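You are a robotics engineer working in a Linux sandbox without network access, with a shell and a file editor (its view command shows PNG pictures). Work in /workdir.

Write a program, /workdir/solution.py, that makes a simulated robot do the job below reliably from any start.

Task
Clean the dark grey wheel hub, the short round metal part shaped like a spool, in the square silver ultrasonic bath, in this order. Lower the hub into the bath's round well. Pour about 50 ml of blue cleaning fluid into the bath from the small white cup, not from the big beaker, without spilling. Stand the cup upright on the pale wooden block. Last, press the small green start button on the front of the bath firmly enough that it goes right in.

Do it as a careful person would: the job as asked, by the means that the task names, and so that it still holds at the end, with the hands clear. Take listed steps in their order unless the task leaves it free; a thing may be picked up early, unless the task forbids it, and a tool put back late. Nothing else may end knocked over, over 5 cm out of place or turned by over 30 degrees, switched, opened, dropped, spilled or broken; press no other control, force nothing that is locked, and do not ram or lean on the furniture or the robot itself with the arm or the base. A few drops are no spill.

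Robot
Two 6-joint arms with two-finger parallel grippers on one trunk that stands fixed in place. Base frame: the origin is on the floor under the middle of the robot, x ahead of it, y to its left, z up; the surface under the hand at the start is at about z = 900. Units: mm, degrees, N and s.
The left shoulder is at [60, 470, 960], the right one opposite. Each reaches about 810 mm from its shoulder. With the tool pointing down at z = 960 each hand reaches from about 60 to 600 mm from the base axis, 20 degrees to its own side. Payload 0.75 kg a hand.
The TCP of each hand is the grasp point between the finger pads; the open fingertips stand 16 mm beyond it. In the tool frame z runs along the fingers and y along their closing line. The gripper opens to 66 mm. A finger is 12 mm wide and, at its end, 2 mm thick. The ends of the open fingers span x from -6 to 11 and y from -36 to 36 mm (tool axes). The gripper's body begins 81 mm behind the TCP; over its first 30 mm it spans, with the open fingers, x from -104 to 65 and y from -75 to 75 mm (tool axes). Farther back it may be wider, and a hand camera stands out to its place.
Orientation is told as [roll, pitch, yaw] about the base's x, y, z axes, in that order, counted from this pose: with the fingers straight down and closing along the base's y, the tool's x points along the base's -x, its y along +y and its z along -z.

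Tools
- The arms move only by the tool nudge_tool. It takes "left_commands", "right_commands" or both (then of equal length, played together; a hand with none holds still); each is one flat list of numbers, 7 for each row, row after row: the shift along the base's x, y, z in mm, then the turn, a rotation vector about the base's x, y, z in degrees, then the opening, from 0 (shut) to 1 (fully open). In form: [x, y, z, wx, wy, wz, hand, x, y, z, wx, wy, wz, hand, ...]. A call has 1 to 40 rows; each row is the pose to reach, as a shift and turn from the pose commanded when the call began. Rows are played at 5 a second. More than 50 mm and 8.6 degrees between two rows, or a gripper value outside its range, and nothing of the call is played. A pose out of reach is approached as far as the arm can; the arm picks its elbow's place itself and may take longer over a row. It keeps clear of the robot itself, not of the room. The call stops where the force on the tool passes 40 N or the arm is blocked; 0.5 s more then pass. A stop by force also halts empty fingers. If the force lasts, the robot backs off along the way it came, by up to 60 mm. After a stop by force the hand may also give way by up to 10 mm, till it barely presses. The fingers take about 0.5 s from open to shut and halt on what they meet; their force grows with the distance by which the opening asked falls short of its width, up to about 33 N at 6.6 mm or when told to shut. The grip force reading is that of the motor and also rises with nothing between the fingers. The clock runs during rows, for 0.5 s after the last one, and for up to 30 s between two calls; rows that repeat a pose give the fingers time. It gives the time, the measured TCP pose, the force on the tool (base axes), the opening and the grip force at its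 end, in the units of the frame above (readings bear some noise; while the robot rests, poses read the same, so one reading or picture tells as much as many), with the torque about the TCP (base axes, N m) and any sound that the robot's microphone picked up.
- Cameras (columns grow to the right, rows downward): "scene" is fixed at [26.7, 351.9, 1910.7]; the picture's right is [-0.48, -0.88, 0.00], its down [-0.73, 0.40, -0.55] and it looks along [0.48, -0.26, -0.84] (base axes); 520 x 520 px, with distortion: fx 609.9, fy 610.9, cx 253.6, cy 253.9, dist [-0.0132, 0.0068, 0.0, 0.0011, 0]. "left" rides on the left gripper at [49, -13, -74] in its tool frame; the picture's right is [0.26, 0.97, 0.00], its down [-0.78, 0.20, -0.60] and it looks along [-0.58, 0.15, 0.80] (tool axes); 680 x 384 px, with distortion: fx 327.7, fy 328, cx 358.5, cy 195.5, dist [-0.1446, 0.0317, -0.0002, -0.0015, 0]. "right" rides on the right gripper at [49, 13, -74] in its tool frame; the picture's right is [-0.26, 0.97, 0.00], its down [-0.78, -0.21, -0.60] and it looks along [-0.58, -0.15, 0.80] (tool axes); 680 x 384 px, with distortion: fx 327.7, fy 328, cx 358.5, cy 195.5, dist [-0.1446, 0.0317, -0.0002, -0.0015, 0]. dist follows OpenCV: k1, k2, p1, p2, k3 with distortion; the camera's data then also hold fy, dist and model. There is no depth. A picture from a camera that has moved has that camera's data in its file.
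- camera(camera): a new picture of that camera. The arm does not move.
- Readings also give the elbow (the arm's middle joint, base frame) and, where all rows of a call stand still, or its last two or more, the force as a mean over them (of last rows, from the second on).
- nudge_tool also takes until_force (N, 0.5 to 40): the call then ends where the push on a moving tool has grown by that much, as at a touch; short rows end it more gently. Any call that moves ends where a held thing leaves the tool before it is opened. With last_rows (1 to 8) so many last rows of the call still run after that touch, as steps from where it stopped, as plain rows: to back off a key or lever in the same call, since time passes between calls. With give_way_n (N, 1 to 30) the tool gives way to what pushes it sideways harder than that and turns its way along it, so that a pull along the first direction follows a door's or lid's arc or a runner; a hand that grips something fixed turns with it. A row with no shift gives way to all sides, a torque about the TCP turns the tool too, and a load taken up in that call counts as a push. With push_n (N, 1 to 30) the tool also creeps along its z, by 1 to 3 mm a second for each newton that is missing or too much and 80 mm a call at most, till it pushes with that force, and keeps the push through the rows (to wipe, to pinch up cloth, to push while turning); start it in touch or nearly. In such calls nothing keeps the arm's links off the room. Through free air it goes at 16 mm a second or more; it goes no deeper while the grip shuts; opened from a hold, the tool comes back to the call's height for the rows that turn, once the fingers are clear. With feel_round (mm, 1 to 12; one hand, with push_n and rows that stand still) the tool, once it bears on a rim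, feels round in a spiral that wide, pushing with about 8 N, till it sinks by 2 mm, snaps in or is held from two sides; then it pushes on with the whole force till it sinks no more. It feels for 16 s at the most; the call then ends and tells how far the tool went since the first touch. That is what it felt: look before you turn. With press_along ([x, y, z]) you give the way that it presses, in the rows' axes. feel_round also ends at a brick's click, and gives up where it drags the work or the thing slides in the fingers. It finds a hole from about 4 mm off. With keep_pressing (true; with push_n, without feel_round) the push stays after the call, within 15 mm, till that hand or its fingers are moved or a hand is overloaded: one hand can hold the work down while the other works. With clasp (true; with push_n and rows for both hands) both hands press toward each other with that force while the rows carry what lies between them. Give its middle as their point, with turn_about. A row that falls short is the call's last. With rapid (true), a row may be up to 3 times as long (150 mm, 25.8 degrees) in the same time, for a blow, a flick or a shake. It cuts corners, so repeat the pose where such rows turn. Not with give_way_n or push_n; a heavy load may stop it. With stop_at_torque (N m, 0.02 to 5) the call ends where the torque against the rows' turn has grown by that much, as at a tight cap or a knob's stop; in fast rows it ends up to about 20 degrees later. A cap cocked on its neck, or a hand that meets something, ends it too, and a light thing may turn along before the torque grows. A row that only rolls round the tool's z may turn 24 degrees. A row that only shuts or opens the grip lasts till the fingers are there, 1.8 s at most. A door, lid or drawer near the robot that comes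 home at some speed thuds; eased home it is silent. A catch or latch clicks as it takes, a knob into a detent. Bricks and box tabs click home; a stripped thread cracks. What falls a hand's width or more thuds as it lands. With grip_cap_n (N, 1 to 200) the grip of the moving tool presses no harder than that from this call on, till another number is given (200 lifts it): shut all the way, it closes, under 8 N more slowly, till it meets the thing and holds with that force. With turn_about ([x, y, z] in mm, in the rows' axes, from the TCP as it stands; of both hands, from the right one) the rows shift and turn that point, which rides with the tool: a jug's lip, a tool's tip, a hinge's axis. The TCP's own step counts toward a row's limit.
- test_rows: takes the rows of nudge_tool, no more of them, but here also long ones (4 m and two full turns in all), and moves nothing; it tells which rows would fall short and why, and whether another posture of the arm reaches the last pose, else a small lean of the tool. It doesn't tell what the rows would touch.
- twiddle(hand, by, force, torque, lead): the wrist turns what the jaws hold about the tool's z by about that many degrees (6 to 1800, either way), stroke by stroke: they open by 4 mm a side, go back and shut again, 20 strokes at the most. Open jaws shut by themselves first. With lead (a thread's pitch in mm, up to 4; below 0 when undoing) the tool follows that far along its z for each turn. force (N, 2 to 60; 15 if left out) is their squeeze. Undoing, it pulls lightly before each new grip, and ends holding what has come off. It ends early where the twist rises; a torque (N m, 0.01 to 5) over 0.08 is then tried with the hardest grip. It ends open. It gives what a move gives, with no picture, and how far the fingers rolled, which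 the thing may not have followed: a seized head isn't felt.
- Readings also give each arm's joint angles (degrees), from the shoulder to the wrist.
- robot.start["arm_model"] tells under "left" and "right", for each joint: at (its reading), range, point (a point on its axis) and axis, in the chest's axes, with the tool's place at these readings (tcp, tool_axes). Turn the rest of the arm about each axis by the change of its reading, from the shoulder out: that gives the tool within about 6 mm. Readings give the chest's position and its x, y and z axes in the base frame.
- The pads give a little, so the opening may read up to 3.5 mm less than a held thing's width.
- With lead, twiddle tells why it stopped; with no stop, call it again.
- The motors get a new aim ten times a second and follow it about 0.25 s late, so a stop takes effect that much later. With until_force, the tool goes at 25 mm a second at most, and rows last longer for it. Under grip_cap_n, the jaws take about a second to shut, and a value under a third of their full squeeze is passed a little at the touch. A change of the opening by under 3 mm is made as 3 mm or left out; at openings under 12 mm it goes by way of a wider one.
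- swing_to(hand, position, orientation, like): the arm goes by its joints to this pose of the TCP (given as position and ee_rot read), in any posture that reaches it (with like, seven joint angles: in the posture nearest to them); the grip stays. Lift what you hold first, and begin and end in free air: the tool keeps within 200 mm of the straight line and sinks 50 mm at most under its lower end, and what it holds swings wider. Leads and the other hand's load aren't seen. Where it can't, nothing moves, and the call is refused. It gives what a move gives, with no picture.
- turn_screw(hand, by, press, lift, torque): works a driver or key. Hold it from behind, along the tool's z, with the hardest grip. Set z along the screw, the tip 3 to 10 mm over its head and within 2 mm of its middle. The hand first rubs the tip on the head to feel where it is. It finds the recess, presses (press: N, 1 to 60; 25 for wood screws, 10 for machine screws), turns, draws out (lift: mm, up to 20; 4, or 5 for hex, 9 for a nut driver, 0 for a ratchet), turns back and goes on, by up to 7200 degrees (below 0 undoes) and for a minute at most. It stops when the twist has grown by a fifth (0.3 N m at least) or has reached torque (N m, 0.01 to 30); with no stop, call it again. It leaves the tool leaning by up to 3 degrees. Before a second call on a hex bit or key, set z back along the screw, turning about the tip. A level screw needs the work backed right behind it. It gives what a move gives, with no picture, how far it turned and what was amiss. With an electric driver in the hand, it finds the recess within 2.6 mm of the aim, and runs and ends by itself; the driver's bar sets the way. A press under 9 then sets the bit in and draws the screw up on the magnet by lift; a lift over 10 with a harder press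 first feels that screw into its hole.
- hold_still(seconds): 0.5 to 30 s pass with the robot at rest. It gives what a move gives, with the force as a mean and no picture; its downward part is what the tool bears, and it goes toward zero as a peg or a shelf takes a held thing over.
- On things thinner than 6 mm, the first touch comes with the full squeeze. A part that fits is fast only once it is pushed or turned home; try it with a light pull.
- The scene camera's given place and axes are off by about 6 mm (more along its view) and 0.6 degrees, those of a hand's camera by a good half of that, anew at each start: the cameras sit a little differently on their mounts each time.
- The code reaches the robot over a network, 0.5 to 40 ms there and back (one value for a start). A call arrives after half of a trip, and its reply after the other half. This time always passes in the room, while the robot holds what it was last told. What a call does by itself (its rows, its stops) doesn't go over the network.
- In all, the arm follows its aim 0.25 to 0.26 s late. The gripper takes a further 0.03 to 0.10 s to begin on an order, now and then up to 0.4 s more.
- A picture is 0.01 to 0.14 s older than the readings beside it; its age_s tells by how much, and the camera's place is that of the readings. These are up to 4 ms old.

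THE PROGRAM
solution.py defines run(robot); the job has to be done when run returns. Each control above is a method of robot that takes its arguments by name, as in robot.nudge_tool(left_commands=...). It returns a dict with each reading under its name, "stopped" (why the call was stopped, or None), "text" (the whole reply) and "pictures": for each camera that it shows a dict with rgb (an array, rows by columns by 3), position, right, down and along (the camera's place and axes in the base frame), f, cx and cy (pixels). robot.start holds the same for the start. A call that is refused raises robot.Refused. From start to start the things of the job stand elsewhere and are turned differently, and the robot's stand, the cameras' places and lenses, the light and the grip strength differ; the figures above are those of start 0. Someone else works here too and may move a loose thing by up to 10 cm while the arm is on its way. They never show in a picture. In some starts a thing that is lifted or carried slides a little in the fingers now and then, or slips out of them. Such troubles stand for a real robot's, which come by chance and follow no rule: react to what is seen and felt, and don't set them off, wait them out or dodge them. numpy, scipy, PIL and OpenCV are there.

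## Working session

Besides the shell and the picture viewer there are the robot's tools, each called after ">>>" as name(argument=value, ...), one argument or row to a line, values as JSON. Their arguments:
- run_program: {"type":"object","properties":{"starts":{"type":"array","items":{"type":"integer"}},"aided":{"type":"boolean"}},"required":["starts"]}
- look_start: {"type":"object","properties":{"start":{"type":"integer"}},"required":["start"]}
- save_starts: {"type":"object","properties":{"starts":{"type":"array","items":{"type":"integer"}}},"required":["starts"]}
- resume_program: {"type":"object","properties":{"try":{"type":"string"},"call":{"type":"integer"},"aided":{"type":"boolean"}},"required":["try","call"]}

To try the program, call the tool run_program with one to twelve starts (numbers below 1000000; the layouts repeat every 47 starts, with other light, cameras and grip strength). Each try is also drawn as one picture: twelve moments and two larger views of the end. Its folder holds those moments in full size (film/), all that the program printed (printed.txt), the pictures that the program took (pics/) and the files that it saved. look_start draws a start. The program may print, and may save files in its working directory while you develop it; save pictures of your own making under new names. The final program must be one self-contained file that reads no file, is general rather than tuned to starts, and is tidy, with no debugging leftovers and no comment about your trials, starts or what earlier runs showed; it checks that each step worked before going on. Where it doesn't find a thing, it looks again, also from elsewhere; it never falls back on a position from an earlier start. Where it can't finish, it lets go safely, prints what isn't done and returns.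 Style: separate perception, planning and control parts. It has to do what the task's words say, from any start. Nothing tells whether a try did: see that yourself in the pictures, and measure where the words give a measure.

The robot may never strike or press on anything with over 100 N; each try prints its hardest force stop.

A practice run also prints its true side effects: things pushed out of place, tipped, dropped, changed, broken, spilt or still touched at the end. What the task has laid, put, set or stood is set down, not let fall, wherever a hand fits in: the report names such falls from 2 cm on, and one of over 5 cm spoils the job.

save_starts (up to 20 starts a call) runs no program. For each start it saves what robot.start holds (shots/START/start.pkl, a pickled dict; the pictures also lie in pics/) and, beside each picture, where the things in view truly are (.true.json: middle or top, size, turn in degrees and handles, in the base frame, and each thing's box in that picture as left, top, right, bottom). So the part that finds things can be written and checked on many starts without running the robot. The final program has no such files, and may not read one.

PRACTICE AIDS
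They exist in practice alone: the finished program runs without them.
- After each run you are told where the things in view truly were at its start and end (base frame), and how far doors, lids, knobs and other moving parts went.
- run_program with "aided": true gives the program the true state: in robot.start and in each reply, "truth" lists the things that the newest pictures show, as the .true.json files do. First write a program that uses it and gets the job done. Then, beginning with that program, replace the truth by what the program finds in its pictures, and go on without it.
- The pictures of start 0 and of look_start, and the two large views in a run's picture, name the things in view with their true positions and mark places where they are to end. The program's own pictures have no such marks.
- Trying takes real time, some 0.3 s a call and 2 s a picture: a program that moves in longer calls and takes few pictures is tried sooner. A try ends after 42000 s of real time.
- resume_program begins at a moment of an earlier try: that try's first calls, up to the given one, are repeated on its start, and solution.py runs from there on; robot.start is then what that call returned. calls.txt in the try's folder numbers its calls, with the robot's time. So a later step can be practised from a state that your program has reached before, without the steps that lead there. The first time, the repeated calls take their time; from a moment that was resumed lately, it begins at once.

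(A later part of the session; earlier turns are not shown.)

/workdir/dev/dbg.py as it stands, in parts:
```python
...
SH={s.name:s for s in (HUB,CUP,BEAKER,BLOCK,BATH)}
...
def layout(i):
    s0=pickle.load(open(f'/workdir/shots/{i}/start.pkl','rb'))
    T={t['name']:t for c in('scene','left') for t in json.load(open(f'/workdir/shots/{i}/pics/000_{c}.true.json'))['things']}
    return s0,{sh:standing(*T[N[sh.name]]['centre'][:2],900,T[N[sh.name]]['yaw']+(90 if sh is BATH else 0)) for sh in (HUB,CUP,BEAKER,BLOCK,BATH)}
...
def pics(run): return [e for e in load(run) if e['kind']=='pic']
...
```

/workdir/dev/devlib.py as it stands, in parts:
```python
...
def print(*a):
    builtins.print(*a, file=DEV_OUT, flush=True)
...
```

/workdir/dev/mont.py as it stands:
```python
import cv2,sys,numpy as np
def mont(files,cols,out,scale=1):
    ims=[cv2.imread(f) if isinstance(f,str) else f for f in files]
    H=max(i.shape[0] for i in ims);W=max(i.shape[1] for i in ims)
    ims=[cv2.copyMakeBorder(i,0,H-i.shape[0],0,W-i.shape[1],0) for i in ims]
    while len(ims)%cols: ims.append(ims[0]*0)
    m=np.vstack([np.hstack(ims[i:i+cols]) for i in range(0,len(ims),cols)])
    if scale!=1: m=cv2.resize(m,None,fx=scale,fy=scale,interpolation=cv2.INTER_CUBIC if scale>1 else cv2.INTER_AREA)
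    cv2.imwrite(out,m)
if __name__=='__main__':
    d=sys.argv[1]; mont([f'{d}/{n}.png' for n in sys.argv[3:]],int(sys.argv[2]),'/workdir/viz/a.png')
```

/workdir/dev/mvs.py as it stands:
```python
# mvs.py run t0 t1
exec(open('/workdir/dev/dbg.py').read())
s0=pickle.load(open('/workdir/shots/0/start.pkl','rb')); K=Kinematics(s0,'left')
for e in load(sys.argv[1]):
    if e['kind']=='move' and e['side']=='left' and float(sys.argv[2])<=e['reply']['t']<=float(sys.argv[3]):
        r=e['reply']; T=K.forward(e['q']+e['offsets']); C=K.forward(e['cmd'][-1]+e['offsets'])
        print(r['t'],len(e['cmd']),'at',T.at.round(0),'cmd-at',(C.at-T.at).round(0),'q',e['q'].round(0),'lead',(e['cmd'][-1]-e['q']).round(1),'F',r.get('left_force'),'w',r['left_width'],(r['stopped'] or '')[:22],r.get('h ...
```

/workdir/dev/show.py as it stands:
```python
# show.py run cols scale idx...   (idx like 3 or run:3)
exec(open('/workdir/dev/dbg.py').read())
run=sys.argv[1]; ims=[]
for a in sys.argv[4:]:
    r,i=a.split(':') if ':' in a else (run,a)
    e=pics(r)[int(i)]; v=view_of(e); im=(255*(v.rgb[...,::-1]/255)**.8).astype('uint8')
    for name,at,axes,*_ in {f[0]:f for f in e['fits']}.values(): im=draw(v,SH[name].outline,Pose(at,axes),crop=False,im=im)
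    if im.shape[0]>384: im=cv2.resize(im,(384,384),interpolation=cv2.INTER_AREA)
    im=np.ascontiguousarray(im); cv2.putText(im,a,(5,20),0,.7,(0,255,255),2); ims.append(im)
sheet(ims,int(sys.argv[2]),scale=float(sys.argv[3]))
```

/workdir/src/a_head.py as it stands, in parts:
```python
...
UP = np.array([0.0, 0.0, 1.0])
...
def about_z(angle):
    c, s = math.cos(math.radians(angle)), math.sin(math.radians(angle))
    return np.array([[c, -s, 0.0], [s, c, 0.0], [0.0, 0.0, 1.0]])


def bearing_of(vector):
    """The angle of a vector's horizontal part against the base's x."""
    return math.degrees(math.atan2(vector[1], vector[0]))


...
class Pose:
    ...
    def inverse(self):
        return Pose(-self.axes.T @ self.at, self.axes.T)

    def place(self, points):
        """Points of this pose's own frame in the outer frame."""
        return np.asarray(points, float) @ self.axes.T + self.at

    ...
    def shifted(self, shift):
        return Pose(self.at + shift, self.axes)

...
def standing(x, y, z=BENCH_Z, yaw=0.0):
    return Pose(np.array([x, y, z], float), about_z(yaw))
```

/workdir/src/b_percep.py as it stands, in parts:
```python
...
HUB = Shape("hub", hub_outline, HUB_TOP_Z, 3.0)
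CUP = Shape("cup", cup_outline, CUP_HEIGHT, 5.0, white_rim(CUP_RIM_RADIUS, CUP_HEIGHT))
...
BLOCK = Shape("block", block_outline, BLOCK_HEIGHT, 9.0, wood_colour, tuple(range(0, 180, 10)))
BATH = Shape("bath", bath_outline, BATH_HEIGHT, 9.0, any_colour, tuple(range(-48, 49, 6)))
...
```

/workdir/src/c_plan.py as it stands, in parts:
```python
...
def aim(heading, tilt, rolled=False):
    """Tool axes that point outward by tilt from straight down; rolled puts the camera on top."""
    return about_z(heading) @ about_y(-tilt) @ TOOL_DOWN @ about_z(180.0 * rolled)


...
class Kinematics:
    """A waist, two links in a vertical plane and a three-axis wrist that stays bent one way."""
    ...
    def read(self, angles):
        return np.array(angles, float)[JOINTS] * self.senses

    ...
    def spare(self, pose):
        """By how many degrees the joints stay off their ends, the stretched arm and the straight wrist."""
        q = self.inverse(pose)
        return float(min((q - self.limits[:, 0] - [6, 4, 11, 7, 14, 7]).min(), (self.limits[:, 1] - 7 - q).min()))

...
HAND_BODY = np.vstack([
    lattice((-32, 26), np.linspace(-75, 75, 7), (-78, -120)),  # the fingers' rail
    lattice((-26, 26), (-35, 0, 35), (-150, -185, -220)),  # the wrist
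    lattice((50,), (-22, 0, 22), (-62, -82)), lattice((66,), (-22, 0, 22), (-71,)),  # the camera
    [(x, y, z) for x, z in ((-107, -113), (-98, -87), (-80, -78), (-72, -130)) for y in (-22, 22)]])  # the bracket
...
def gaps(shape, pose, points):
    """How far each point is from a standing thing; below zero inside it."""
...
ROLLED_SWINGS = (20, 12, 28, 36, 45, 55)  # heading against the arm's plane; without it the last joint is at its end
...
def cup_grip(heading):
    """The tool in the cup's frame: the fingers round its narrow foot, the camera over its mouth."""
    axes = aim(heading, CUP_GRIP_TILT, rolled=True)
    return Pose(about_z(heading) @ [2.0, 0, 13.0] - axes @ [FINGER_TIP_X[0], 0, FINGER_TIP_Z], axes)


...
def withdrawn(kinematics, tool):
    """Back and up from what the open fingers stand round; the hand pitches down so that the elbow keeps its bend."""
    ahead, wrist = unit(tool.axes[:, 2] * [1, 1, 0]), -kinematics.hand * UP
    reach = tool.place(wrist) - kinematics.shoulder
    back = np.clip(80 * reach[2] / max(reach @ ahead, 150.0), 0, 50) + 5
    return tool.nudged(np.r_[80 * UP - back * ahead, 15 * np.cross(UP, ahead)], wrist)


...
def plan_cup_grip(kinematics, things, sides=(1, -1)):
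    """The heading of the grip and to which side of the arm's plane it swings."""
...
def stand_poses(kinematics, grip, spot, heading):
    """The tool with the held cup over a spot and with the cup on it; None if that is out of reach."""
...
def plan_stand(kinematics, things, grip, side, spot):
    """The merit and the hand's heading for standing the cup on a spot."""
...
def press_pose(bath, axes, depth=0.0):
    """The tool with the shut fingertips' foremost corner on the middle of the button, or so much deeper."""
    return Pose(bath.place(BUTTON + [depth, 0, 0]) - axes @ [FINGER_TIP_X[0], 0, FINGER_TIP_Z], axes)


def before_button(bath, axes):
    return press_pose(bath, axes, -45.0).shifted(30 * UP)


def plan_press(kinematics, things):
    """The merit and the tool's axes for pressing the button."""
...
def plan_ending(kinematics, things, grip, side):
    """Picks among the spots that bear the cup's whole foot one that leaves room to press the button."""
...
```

View /workdir/viz/a.png

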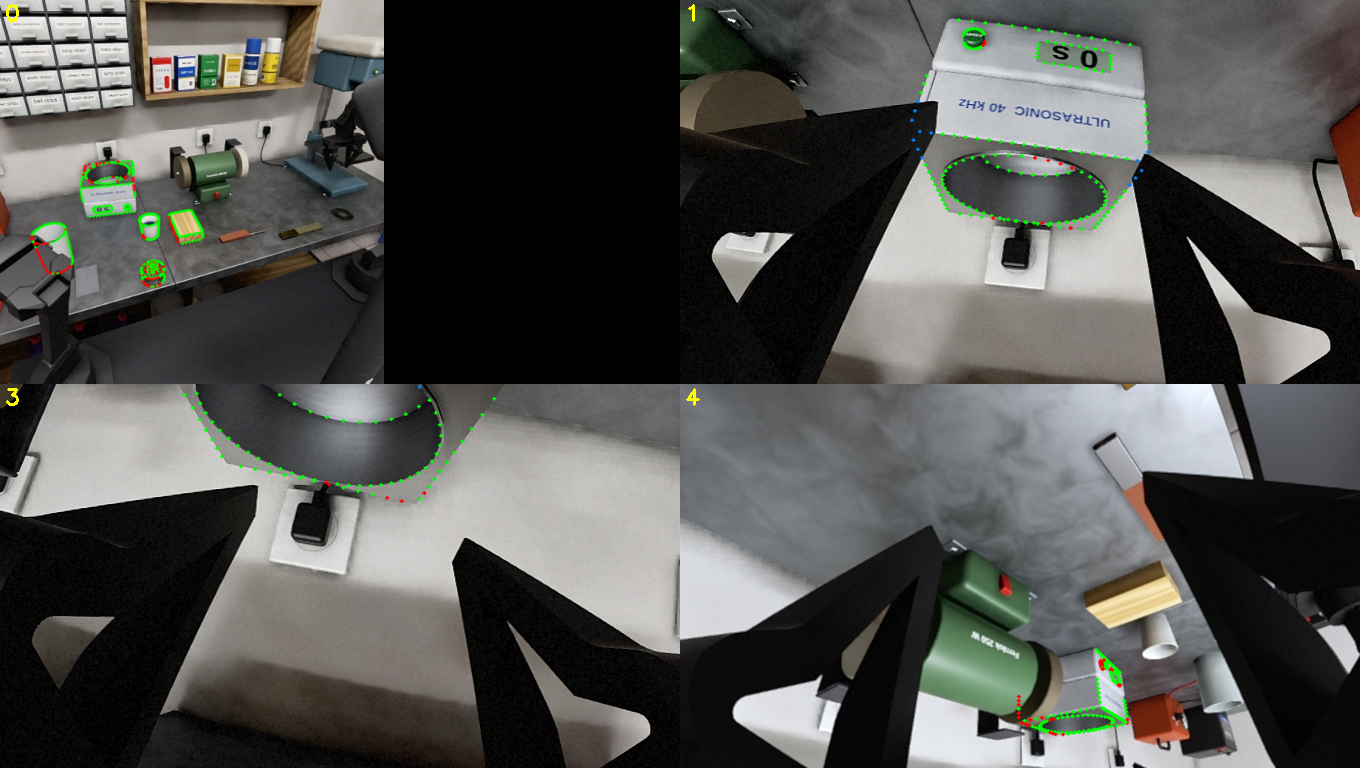

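```bash
cd /workdir && python3 dev/mvs.py 22.6 108 150 | cut -c1-200; echo; python3 dev/mvs.py 22.9 0 200 | grep -B2 -A2 stopped | cut -c1-200; grep -v offsets runs/022_start9/out.txt | sed -n 15,32p | cut -c1-180
```

```text
108.8 2 at [ 646.   42. 1101.] cmd-at [-6.  6. 42.] q [ -39.   50.   23.   15.   46. -153.] lead [ 0.1 -3.5  0.5  0.1 -0.9 -0.1] F [0.3, 0.7, -8.7] w 59.2  
109.7 2 at [ 647.   42. 1096.] cmd-at [ 1.  5. 10.] q [ -39.   50.   24.   15.   46. -155.] lead [ 0.5 -1.3  1.1 -0.6 -0.8  0.5] F [4.7, -4.6, 6.0] w 59.2  
110.6 2 at [ 649.   43. 1085.] cmd-at [-1.  5. 23.] q [ -38.   50.   24.   14.   46. -153.] lead [ 0.4 -1.9  0.4 -0.4 -0.6  0.5] F [13.7, -11.7, 7.1] w 59.2  
112.3 5 at [ 650.   44. 1081.] cmd-at [-3.  2. 28.] q [ -38.   50.   25.   15.   45. -153.] lead [-0.1 -1.9 -0.3  0.2 -0.4 -0. ] F [3.3, -1.7, -0.6] w 59.2  
113.2 2 at [ 646.   42. 1111.] cmd-at [-4.  2. 20.] q [ -39.   50.   22.   14.   46. -153.] lead [-0.1 -2.5  1.9  0.3 -1.4 -0.5] F [-19.0, 16.5, -10.3] w 59.2  
114.3 3 at [ 649.   41. 1070.] cmd-at [-2.  1. 23.] q [ -39.   50.   26.   15.   45. -154.] lead [-0.1 -1.  -1.4  0.1  0.3  0.1] F [14.6, -12.6, 6.8] w 59.2  
121.0 30 at [ 422.  -27. 1099.] cmd-at [-4.  0. 33.] q [ -50.   20.   72.  -18.   34. -142.] lead [-0.  -1.9 -1.5 -1.3  0.2  0.8] F [-3.6, 3.1, -9.1] w 59.2  
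127.3 29 at [ 438. -170. 1011.] cmd-at [-1.  1. 18.] q [ -55.   59.   21.  -22.   46. -147.] lead [-0.  -2.3  1.9 -0.7 -1.4  0.9] F [-5.7, 9.3, 0.4] w 59.2  
129.8 8 at [ 444. -169.  958.] cmd-at [ 1.  2. 13.] q [ -54.   60.   27.  -26.   41. -141.] lead [ 0.1 -1.3  0.5  0.3 -0.1  0.5] F [-15.5, 19.5, -1.3] w 58.9  
131.4 5 at [ 444. -169.  958.] cmd-at [-4. -2.  8.] q [ -54.   59.   31.  -27.   38. -139.] lead [-0.4 -0.  -1.4  0.9  1.2 -0.4] F [13.7, -14.7, 6.6] w 59.2  
134.2 10 at [ 437. -115.  984.] cmd-at [-1.  2. 42.] q [ -53.   53.   29.  -15.   59. -149.] lead [ 0.1 -3.  -1.  -0.2  0.6 -0.3] F [-3.3, 5.0, -8.8] w 65.9  
141.6 34 at [433.  16. 992.] cmd-at [ 0. -2.  4.] q [-63.  26.  85.  65.  44. -89.] lead [ 0.  -0.1 -0.4 -0.1 -0.3  0.5] F [2.3, -4.9, 6.0] w 65.9  
143.9 8 at [486.  -3. 942.] cmd-at [11.  3. 13.] q [-58.  38.  73.  61.  41. -82.] lead [ 1.  -0.4 -1.   0.9 -0.5 -0.1] F [-19.2, 20.4, 1.5] w 0.0  click
145.4 5 at [441.  12. 959.] cmd-at [ 0. -1. 27.] q [-62.  30.  83.  63.  44. -86.] lead [-0.  -2.3 -0.5 -0.1  0.1  0.7] F [11.7, -18.5, -3.3] w 0.0  

25.6 2 at [308. 206. 963.] cmd-at [-2. -1. -4.] q [-47. -13. 129.   4.  36.  -1.] lead [-0.4  0.3  0.4  0.5 -0.5 -0.8] F [2.2, 0.0, 12.0] w 40.0  
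27.2 4 at [308. 205. 963.] cmd-at [-2.  0. -3.] q [-47. -13. 129.   4.  35.  -1.] lead [-0.3  0.3  0.2  0.3  0.1 -0.4] F [4.6, -1.6, 14.1] w 31.0  
29.0 4 at [307. 205. 991.] cmd-at [ 2. -3. 16.] q [-47. -15. 125.   3.  41.  -1.] lead [-0.2 -1.5 -1.1  0.1  0.1 -0.4] F [0.2, 0.5, -0.1] w 0.0 stopped in row 4 (left 
29.8 1 at [306. 204. 991.] cmd-at [ 0. -2.  7.] q [-47. -15. 125.   3.  41.  -1.] lead [-0.2 -0.7 -0.3  0.1 -0.1 -0.3] F [-0.1, -0.2, 0.3] w 0.0  
32.9 11 at [ 234.  278. 1050.] cmd-at [ 0. -1. 11.] q [-48. -29. 121.   3.  75.  -2.] lead [ 0.1 -1.3 -0.9 -0.2  0.1  0. ] F [3.4, -0.3, -10.3] w 65.9  
--
68.3 11 at [468. 244. 990.] cmd-at [ 5. -1. 11.] q [-38.   9.  98.  30.  57. -61.] lead [ 0.1 -0.3 -1.3  0.5  0.2 -0.5] F [-13.3, 11.3, -7.4] w 30.7  
74.5 28 at [ 625.  147. 1125.] cmd-at [-1.  2. 18.] q [-30.  42.  22.   3.  75.   1.] lead [ 0.1 -1.4  0.1 -0.1 -1.   0.2] F [-23.6, 12.5, -13.4] w 30.7  
78.3 28 at [ 622.  149. 1131.] cmd-at [  7.  -4. -56.] q [-30.  39.  27.   2.  72.   0.] lead [ 0.   5.  -0.8 -0.   2.1 -0.3] F [-5.4, 3.5, -4.3] w 30.7 stopped in row 16 (lef 
79.1 1 at [ 623.  150. 1133.] cmd-at [-4.  2. 25.] q [-30.  39.  27.   3.  72.   0.] lead [-0.  -1.7 -0.8 -0.2 -0.3  0.1] F [13.8, -7.3, 5.1] w 30.7  
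81.4 9 at [ 629.  143. 1064.] cmd-at [-1.  0. 12.] q [-30.  46.  25.   2.  75.   0.] lead [-0.  -1.5  1.  -0.1 -0.9 -0. ] F [7.8, -4.0, 5.6] w 30.7  
  off [ 0.4 -0.4  0.9] pinch 8.536585365853659
width 31.0 22.0
  !! 29.0 {'stopped': 'stopped in row 4 (left hand): the held thing left the tool; the commanded pose is now the measured one'}
Setback: stopped in row 4 (left hand): the held thing left the tool; the commanded pose is now the measured one
SETBACK 29.8 stopped in row 4 (left hand): the held thing left the tool; the commanded pose is now the measured one
 p10 left hub  at [728.8 137.8 972. ] lean 0.4 sup 0.22 view 1.00 true [312.0, 212.0, 922.0] err [417. -74.  72.]
 p11 left hub  at [613.2 206.7 994.2] lean 1.5 sup 0.30 view 1.00 true [312.0, 212.0, 922.0] err [301.  -5.  94.]
 p12 left bath  at [652.2 171.7 899.3] lean 0.6 sup 0.91 view 0.43 true [649.0, 183.0, 970.0] err [  3. -11.  -1.]
 p13 right bath note at [682.  237.6 927.6] lean 1.0 sup 0.52 view 0.52 true [649.0, 183.0, 970.0] err [33. 55. 28.]
 p14 scene hub  at [297.7 212.4 900. ] lean 0.0 sup 0.69 view 1.00 true [312.0, 212.0, 922.0] err [-14.   0.  -0.]
 p15 left hub  at [317.1 209.  899.1] lean 1.0 sup 0.78 view 1.00 true [312.0, 212.0, 922.0] err [ 5. -3. -1.]
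 p16 left cup  at [458.6 124.3 901. ] lean 1.0 sup 0.92 view 1.00 true [460.0, 129.0, 935.0] err [-1. -5.  1.]
  fluid 93.88847614984437
 p17 left hub  at [313.6 204.3 899.4] lean 0.7 sup 0.84 view 0.81 true [312.0, 212.0, 922.0] err [ 2. -8. -1.]
 p18 left hub  at [312.3 204.7 900. ] lean 0.2 sup 0.84 view 0.81 true [312.0, 212.0, 922.0] err [ 0. -7.  0.]
 p19 left hub  at [312.2 205.1 899.9] lean 0.5 sup 0.80 view 0.85 true [312.0, 212.0, 922.0] err [ 0. -7. -0.]
  off [0.2 0.1 0.9] pinch 8.292682926829269
width 30.7 22.3
```

```bash
cd /workdir && cat > /tmp/t22.py <<'E'
exec(open('/workdir/dev/dbg.py').read())
s0,th=layout(22); K=Kinematics(s0,'left'); bath=th[BATH]; del th[HUB]; th[CUP]=standing(*th[BLOCK].place([0,0,34]))
for tilt, swing in itertools.product((62,56, 50,44), (0, -12, 12, -22, 22, -30, 30, -44, 44)):
    axes = aim(bearing_of(bath.axes[:, 0]) + swing, tilt)
    pressing, way = press_pose(bath, axes), [before_button(bath, axes).shifted(up * UP) for up in (0, 35, 70)]
    print(tilt,swing,'spare',[round(K.spare(p)) for p in [pressing]+way],'q',K.inverse(pressing).round(0),'gap %.0f'%gaps(BATH, bath, pressing.place(HAND_BODY)).min(),'floor %.0f'%(pressing.place(HAND_BODY)[:,2].min()-900))
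E
python3 /tmp/t22.py; cat dev/t_press.py
```

```text
62 0 spare [19, 22, 22, 24] q [ -57.   20.  109.   98.   33. -119.] gap 55 floor 16
62 -12 spare [7, 9, 7, 8] q [ -52.   17.  114.  121.   21. -133.] gap 49 floor 16
62 12 spare [31, 35, 36, 38] q [ -61.   24.  102.   84.   45. -114.] gap 49 floor 16
62 -22 spare [0, -1, -6, -6] q [ -47.   16.  116.  161.   14. -164.] gap 43 floor 16
62 22 spare [35, 43, 46, 48] q [ -64.   28.   94.   76.   56. -112.] gap 43 floor 16
62 -30 spare [1, -3, -9, -9] q [ -43.   16.  115. -154.   15.  158.] gap 30 floor 16
62 30 spare [30, 38, 41, 44] q [ -65.   33.   87.   71.   64. -111.] gap 38 floor 16
62 -44 spare [12, 10, 9, 9] q [ -36.   18.  112. -109.   26.  125.] gap 5 floor 16
62 44 spare [22, 30, 33, 32] q [ -65.   41.   71.   64.   79. -110.] gap 30 floor 16
56 0 spare [16, 20, 22, 25] q [ -56.   19.  106.   81.   30. -102.] gap 44 floor 27
56 -12 spare [2, 5, 7, 11] q [ -52.   16.  110.   93.   16. -104.] gap 38 floor 27
56 12 spare [29, 33, 36, 38] q [ -60.   23.   99.   73.   43. -103.] gap 38 floor 27
56 -22 spare [-9, -7, -4, 1] q [ -47.   15.  112.  125.    5. -128.] gap 33 floor 27
56 22 spare [36, 44, 46, 49] q [ -62.   27.   92.   67.   54. -104.] gap 33 floor 27
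56 -30 spare [-8, -11, -7, 0] q [ -43.   15.  112. -115.    6.  119.] gap 23 floor 27
56 30 spare [32, 40, 42, 44] q [ -63.   31.   85.   63.   63. -104.] gap 29 floor 27
56 -44 spare [8, 7, 9, 12] q [-37.  17. 109. -86.  22. 102.] gap -0 floor 27
56 44 spare [24, 32, 34, 32] q [ -64.   39.   70.   58.   78. -105.] gap 21 floor 27
50 0 spare [16, 20, 24, 28] q [-55.  19. 102.  62.  30. -83.] gap 33 floor 39
50 -12 spare [3, 7, 11, 16] q [-51.  16. 106.  57.  17. -68.] gap 28 floor 39
50 12 spare [29, 33, 36, 40] q [-59.  23.  96.  60.  43. -90.] gap 28 floor 39
50 -22 spare [-6, -2, 4, 10] q [-47.  15. 107.  26.   8. -29.] gap 24 floor 39
50 22 spare [36, 43, 47, 49] q [-61.  27.  89.  58.  54. -95.] gap 24 floor 39
50 -30 spare [-5, -4, 3, 9] q [-43.  15. 107. -34.   9.  38.] gap 16 floor 39
50 30 spare [32, 41, 43, 44] q [-62.  31.  82.  55.  62. -97.] gap 21 floor 39
50 -44 spare [9, 8, 13, 17] q [-38.  17. 104. -61.  23.  77.] gap -6 floor 39
50 44 spare [25, 33, 35, 32] q [ -63.   38.   68.   52.   77. -101.] gap 16 floor 39
44 0 spare [19, 23, 28, 33] q [-54.  19.  97.  45.  33. -66.] gap 23 floor 50
44 -12 spare [9, 13, 18, 24] q [-50.  17. 101.  34.  23. -45.] gap 19 floor 50
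44 12 spare [31, 34, 39, 43] q [-57.  23.  92.  48.  45. -79.] gap 19 floor 50
44 -22 spare [4, 7, 13, 19] q [-47.  16. 102.  10.  18. -13.] gap 17 floor 50
44 22 spare [36, 44, 47, 48] q [-59.  27.  85.  48.  54. -86.] gap 17 floor 50
44 -30 spare [4, 6, 12, 19] q [-44.  16. 102. -14.  18.  18.] gap 8 floor 50
44 30 spare [33, 41, 43, 44] q [-60.  30.  79.  47.  62. -90.] gap 16 floor 50
44 -44 spare [13, 14, 19, 25] q [-39.  18. 100. -41.  27.  56.] gap -10 floor 50
44 44 spare [25, 34, 35, 32] q [-61.  38.  66.  45.  77. -96.] gap 15 floor 50
exec(open('/workdir/dev/dbg.py').read())
class R:
    def __init__(s,st): s.start=st
for i in map(int,sys.argv[1:]):
    s0,th=layout(i); K=Arm(R(s0),'left').kinematics; th[BATH]=th[BATH].shifted(2.5*th[BATH].axes[:,0]); bath=th[BATH]; del th[HUB]
    print(i,'block',bath.local(th[BLOCK].at).round(0),round(bearing_of(th[BLOCK].axes[:,0])-bearing_of(bath.axes[:,0])),'beaker',bath.local(th[BEAKER].at).round(0),'arm head',round(K.heading(bath.place(BUTTON))-bearing_of(bath.axes[:,0])))
    for x in (0,-32,32):
      th[CUP]=standing(*th[BLOCK].place([x,0,34]))
      for tilt in (50,56,62):
        PRESS_TILT=tilt; o=[]
        for sw in range(-45,46,15):
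            h=bearing_of(bath.axes[:,0])+sw; P=[press_pose(bath,h),before_button(bath,h),before_button(bath,h).shifted(40*UP)]
            o.append('%d: %s b%.0f s%.0f'%(sw,'/'.join('%.0f'%clearance(arm_points(K,p,w),th,[BATH]) for p,w in zip(P,(0,66,66))),gaps(BATH,bath,P[0].place(HAND_BODY)).min(),min(K.spare(p) for p in P)))
        print('  ',x,tilt,' | '.join(o))
```

```bash
cd /workdir && grep -B9 "SETBACK" runs/022_start22/out.txt | cut -c1-180; cat > /tmp/t22.py <<'E'
exec(open('/workdir/dev/dbg.py').read())
s0,th=layout(22); K=Kinematics(s0,'left'); del th[HUB]
print(plan_cup_grip(K,th))
for side in(1,-1):
  for r in range(400,800,20):
    o=[]
    for sw in ROLLED_SWINGS:
        spot=K.shoulder*[1,1,0]+about_z(-60)[:,0]*r+934*UP
        P=stand_poses(K,cup_grip(0),spot,-60+side*sw)
        o.append('%d:%s'%(sw,P and [round(K.spare(p)) for p in(*P,withdrawn(K,P[1]))]))
    if side==1: print(side,r,*o)
  print(plan_ending(K,th,cup_grip(0),side))
E
python3 /tmp/t22.py
```

```text
     offsets [0.  0.1 0.1 1.1 0.5 0.8] now [281.5 -63.8 900.3] 0.3 doubt [0.4 0.4 0.7 0.9 0.9 0.4]
 p16 right block note at [277.8 -70.5 895.7] lean 0.9 sup 0.80 view 1.00 true [279.0, -66.0, 917.0] err [-1. -4. -4.]
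 p17 left bath  at [583.7 103.6 901. ] lean 0.8 sup 0.67 view 0.80 true [579.0, 98.0, 970.0] err [5. 6. 1.]
     offsets [-0.   0.1  0.2  0.9  0.6  0.3] now [581.6 101.8 900.7] 0.2 doubt [0.4 0.3 0.6 0.4 0.3 0.3]
 p18 right bath note at [592.8 101.2 882.9] lean 1.0 sup 0.62 view 0.85 true [579.0, 98.0, 970.0] err [ 14.   3. -17.]
 p19 left cup  at [388.7  86.7 901.9] lean 1.1 sup 0.77 view 1.00 true [389.0, 85.0, 935.0] err [-0.  2.  2.]
  fluid 89.82580717042514
     offsets [-0.   0.1  0.3  1.4  0.9  0.4] now [387.6  89.3 899.9] 0.5 doubt [ 0.3  0.4  0.7  0.5  0.9 20. ]
Setback: there is no way to reach the block and the button
SETBACK 61.9 there is no way to reach the block and the button
--
     offsets [-0.   0.   0.2  1.4  0.8  0.4] now [280.2 -62.8 899.5] 0.1 doubt [0.5 0.4 0.7 0.8 1.1 0.4]
 p21 right block note at [277.9 -70.5 895.7] lean 0.9 sup 0.81 view 1.00 true [279.0, -66.0, 917.0] err [-1. -4. -4.]
 p22 left bath  at [581.6 104.8 899.5] lean 0.8 sup 0.58 view 0.82 true [579.0, 98.0, 970.0] err [ 3.  7. -0.]
     offsets [-0.   0.1  0.3  1.1  0.6 -0. ] now [581.3 102.6 900.3] 0.3 doubt [0.4 0.3 0.6 0.4 0.3 0.2]
 p23 right bath note at [592.1 100.6 883.3] lean 1.0 sup 0.63 view 0.85 true [579.0, 98.0, 970.0] err [ 13.   3. -17.]
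 p24 left cup  at [384.6  84.5 897.2] lean 4.6 sup 0.60 view 1.00 true [389.0, 85.0, 935.0] err [-4. -0. -3.]
  fluid 89.13814459287386
     offsets [-0.  -0.   0.1  2.5 -0.2  0.5] now [393.8  88.  898.7] 2.6 doubt [ 0.4  0.5  1.   1.   1.1 19.4]
Setback: there is no way to reach the block and the button
SETBACK 76.0 there is no way to reach the block and the button
(-21.499301644230776, 1)
1 400 20:[18, 13, 37] 12:[12, 5, 19] 28:[26, 21, 44] 36:[33, 29, 49] 45:[42, 37, 51] 55:[50, 45, 45]
1 420 20:[18, 12, 35] 12:[11, 5, 18] 28:[25, 20, 43] 36:[33, 28, 48] 45:[41, 36, 52] 55:[50, 45, 45]
1 440 20:[18, 12, 33] 12:[11, 5, 17] 28:[25, 20, 41] 36:[33, 28, 47] 45:[41, 36, 52] 55:[50, 45, 45]
1 460 20:[18, 12, 32] 12:[11, 5, 16] 28:[25, 20, 41] 36:[33, 28, 46] 45:[41, 36, 52] 55:[50, 46, 45]
1 480 20:[18, 13, 30] 12:[12, 5, 15] 28:[25, 20, 40] 36:[33, 28, 46] 45:[41, 37, 52] 55:[49, 46, 45]
1 500 20:[18, 13, 29] 12:[12, 6, 14] 28:[25, 21, 40] 36:[33, 28, 46] 45:[42, 37, 52] 55:[46, 43, 44]
1 520 20:[19, 14, 28] 12:[13, 7, 13] 28:[26, 21, 41] 36:[34, 29, 46] 45:[42, 38, 52] 55:[42, 40, 44]
1 540 20:[20, 15, 27] 12:[14, 8, 12] 28:[27, 22, 39] 36:[34, 30, 47] 45:[43, 39, 50] 55:[39, 36, 43]
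1 560 20:[21, 16, 25] 12:[16, 10, 11] 28:[28, 23, 38] 36:[35, 31, 48] 45:[39, 37, 46] 55:[35, 33, 39]
1 580 20:[23, 17, 24] 12:[17, 11, 11] 28:[29, 24, 36] 36:[37, 32, 46] 45:[35, 33, 42] 55:[30, 29, 35]
1 600 20:[24, 19, 23] 12:[17, 13, 10] 28:[31, 26, 35] 36:[35, 33, 42] 45:[31, 29, 37] 55:[28, 24, 31]
1 620 20:[26, 21, 22] 12:[15, 15, 9] 28:[33, 28, 33] 36:[31, 29, 37] 45:[28, 25, 33] 55:[23, 19, 25]
1 640 20:[27, 23, 21] 12:[14, 18, 8] 28:[29, 28, 32] 36:[28, 25, 33] 45:[24, 20, 27] 55:[17, 13, 14]
1 660 20:[26, 26, 19] 12:[12, 15, 7] 28:[27, 23, 30] 36:[23, 20, 27] 45:[18, 14, 18] 55:[4, 4, -4]
1 680 20:[24, 21, 18] 12:[13, 13, 7] 28:[21, 18, 26] 36:[17, 14, 18] 45:[4, 4, -4] 55:[1, 1, -4]
1 700 20:[18, 15, 16] 12:[11, 11, 6] 28:[14, 11, 14] 36:[1, 1, -4] 45:[2, 2, -4] 55:[2, 2, -4]
1 720 20:[6, 6, 4] 12:[8, 8, 4] 28:[1, 1, -3] 36:[-1, -1, -4] 45:[-2, -2, -4] 55:None
1 740 20:[1, 1, -1] 12:[2, 2, 1] 28:[-1, -1, -4] 36:[1, 1, -4] 45:None 55:None
1 760 20:[3, 2, 1] 12:[0, 0, -1] 28:None 36:None 45:None 55:None
1 780 20:None 12:None 28:None 36:None 45:None 55:None
Ending(spot=array([279., -66., 934.]), heading=-47.78343759417753, press=array([[-0.52546944,  0.34202014,  0.77904049],
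       [ 0.19125524,  0.93969262, -0.28354755],
       [-0.82903757,  0.        , -0.5591929 ]]))
Ending(spot=array([279., -66., 934.]), heading=-87.78343759417753, press=array([[-0.52546944,  0.34202014,  0.77904049],
       [ 0.19125524,  0.93969262, -0.28354755],
       [-0.82903757,  0.        , -0.5591929 ]]))
```

```bash
cd /workdir && cat > /tmp/t22.py <<'E'
exec(open('/workdir/dev/dbg.py').read())
s0,th0=layout(22); K=Kinematics(s0,'left'); th={}
for k,e in enumerate(pics('22.22')[:31]):
    for name,at,axes,sup,inv,note in e['fits']:
        if note=='' and sup>.45:
            th[SH[name]]=Pose(at,axes)
            if name in('bath','block','beaker'): print(k,name,at.round(0),round(bearing_of(axes[:,0])))
    if k in(19,24,29):
        print(k,plan_cup_grip(K,th),[plan_ending(K,th,cup_grip(0),s) is not None for s in(1,-1)],plan_press(K,th)[0],plan_stand(K,th,cup_grip(0),1,th[BLOCK].place([0,0,34])))
E
python3 /tmp/t22.py
```

```text
0 bath [568.  95. 899.] -20
0 block [269. -63. 900.] 149
0 beaker [528. 121. 900.] 0
1 bath [577.  89. 901.] -19
3 bath [582.  99. 901.] 70
15 block [283. -64. 901.] 150
17 bath [584. 104. 901.] 71
19 (-21.40398468263234, 1) [False, False] None (np.float64(24.19706650886546), -47.37261768767593)
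20 block [280. -62. 898.] 150
22 bath [582. 105. 900.] 71
24 (-21.914995805489596, 1) [False, False] None (np.float64(24.19927709782486), -47.586015818142215)
25 block [285. -68. 906.] 150
27 bath [583. 105. 902.] -20
29 (-21.529539542262306, 1) [True, True] -16.787261420727074 (np.float64(24.17669818492059), -47.38789833719605)
```

```bash
cd /workdir && grep -H "p0 scene beaker" runs/0{17,18,21,22}_*/out.txt | cut -c6-140; python3 dev/show.py 22.22 4 1 0 22.4:0 22.6:0 22.9:0 22.16:0 21.8:0 21.10:0 21.11:0
```

```text
017_start1/out.txt: p0 scene beaker  at [412.8 380.9 899.8] lean 0.0 sup 0.79 view 1.00 true [418.0, 380.0, 965.0] err [-5.  1. -0.]
017_start2/out.txt: p0 scene beaker  at [519.6 193.4 900. ] lean 0.0 sup 0.42 view 1.00 true [418.0, 330.0, 965.0] err [ 102. -137.   -
017_start3/out.txt: p0 scene beaker  at [475.8 329.6 900. ] lean 0.0 sup 0.84 view 1.00 true [468.0, 330.0, 965.0] err [ 8. -0. -0.]
018_start0/out.txt: p0 scene beaker  at [471.9 442.4 900. ] lean 0.0 sup 0.66 view 1.00 true [468.0, 430.0, 965.0] err [ 4. 12. -0.]
018_start1/out.txt: p0 scene beaker  at [412.8 380.9 899.8] lean 0.0 sup 0.79 view 1.00 true [418.0, 380.0, 965.0] err [-5.  1. -0.]
018_start4/out.txt: p0 scene beaker  at [440.8 322.8 900.3] lean 0.0 sup 0.81 view 1.00 true [418.0, 330.0, 965.0] err [23. -7.  0.]
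018_start5/out.txt: p0 scene beaker  at [428.7 374.3 899.9] lean 0.1 sup 0.86 view 1.00 true [418.0, 380.0, 965.0] err [11. -6. -0.]
018_start6/out.txt: p0 scene beaker  at [416.9 276.7 899.7] lean 0.1 sup 0.88 view 1.00 true [418.0, 280.0, 965.0] err [-1. -3. -0.]
018_start7/out.txt: p0 scene beaker  at [587.8 234.  899.9] lean 0.0 sup 0.53 view 1.00 true [418.0, 380.0, 965.0] err [ 170. -146.   -
021_start10/out.txt: p0 scene beaker  at [428.  438.3 900.2] lean 0.1 sup 0.91 view 1.00 true [418.0, 430.0, 965.0] err [10.  8.  0.]
021_start11/out.txt: p0 scene beaker  at [467.2 375.8 899.9] lean 0.0 sup 0.85 view 1.00 true [468.0, 380.0, 965.0] err [-1. -4. -0.]
021_start12/out.txt: p0 scene beaker  at [433.6 386.8 900. ] lean 0.1 sup 0.94 view 1.00 true [418.0, 380.0, 965.0] err [16.  7.  0.]
021_start13/out.txt: p0 scene beaker  at [457.1 375.  899.8] lean 0.0 sup 0.57 view 1.00 true [468.0, 380.0, 965.0] err [-11.  -5.  -0.
021_start4/out.txt: p0 scene beaker  at [440.8 322.8 900.3] lean 0.0 sup 0.82 view 1.00 true [418.0, 330.0, 965.0] err [23. -7.  0.]
021_start6/out.txt: p0 scene beaker  at [416.9 276.7 899.7] lean 0.1 sup 0.88 view 1.00 true [418.0, 280.0, 965.0] err [-1. -3. -0.]
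021_start8/out.txt: p0 scene beaker  at [413.9 387.4 899.8] lean 0.0 sup 0.72 view 1.00 true [418.0, 380.0, 965.0] err [-4.  7. -0.]
021_start9/out.txt: p0 scene beaker  at [403.5 379.6 899.9] lean 0.0 sup 0.68 view 1.00 true [418.0, 380.0, 965.0] err [-15.  -0.  -0.]
022_start14/out.txt: p0 scene beaker  at [418.7 339.5 900. ] lean 0.0 sup 0.94 view 1.00 true [418.0, 330.0, 965.0] err [ 1.  9. -0.]
022_start15/out.txt: p0 scene beaker  at [443.8 481.5 900.1] lean 0.0 sup 0.62 view 1.00 true [418.0, 480.0, 965.0] err [26.  2.  0.]
022_start16/out.txt: p0 scene beaker  at [392.7 485.7 899.8] lean 0.0 sup 0.70 view 1.00 true [418.0, 480.0, 965.0] err [-25.   6.  -0.
022_start17/out.txt: p0 scene beaker  at [412.2 280.6 900. ] lean 0.0 sup 0.89 view 1.00 
022_start22/out.txt: p0 scene beaker  at [528.2 121.3 900. ] lean 0.0 sup 0.50 view 1.00 true [418.0, 380.0, 965.0] err [ 110. -259.   
022_start4/out.txt: p0 scene beaker  at [440.8 322.8 900.3] lean 0.0 sup 0.81 view 1.00 true [418.0, 330.0, 965.0] err [23. -7.  0.]
022_start6/out.txt: p0 scene beaker  at [416.9 276.7 899.7] lean 0.1 sup 0.88 view 1.00 true [418.0, 280.0, 965.0] err [-1. -3. -0.]
022_start9/out.txt: p0 scene beaker  at [403.5 379.6 899.9] lean 0.0 sup 0.68 view 1.00 true [418.0, 380.0, 965.0] err [-15.  -0.  -0.]
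```

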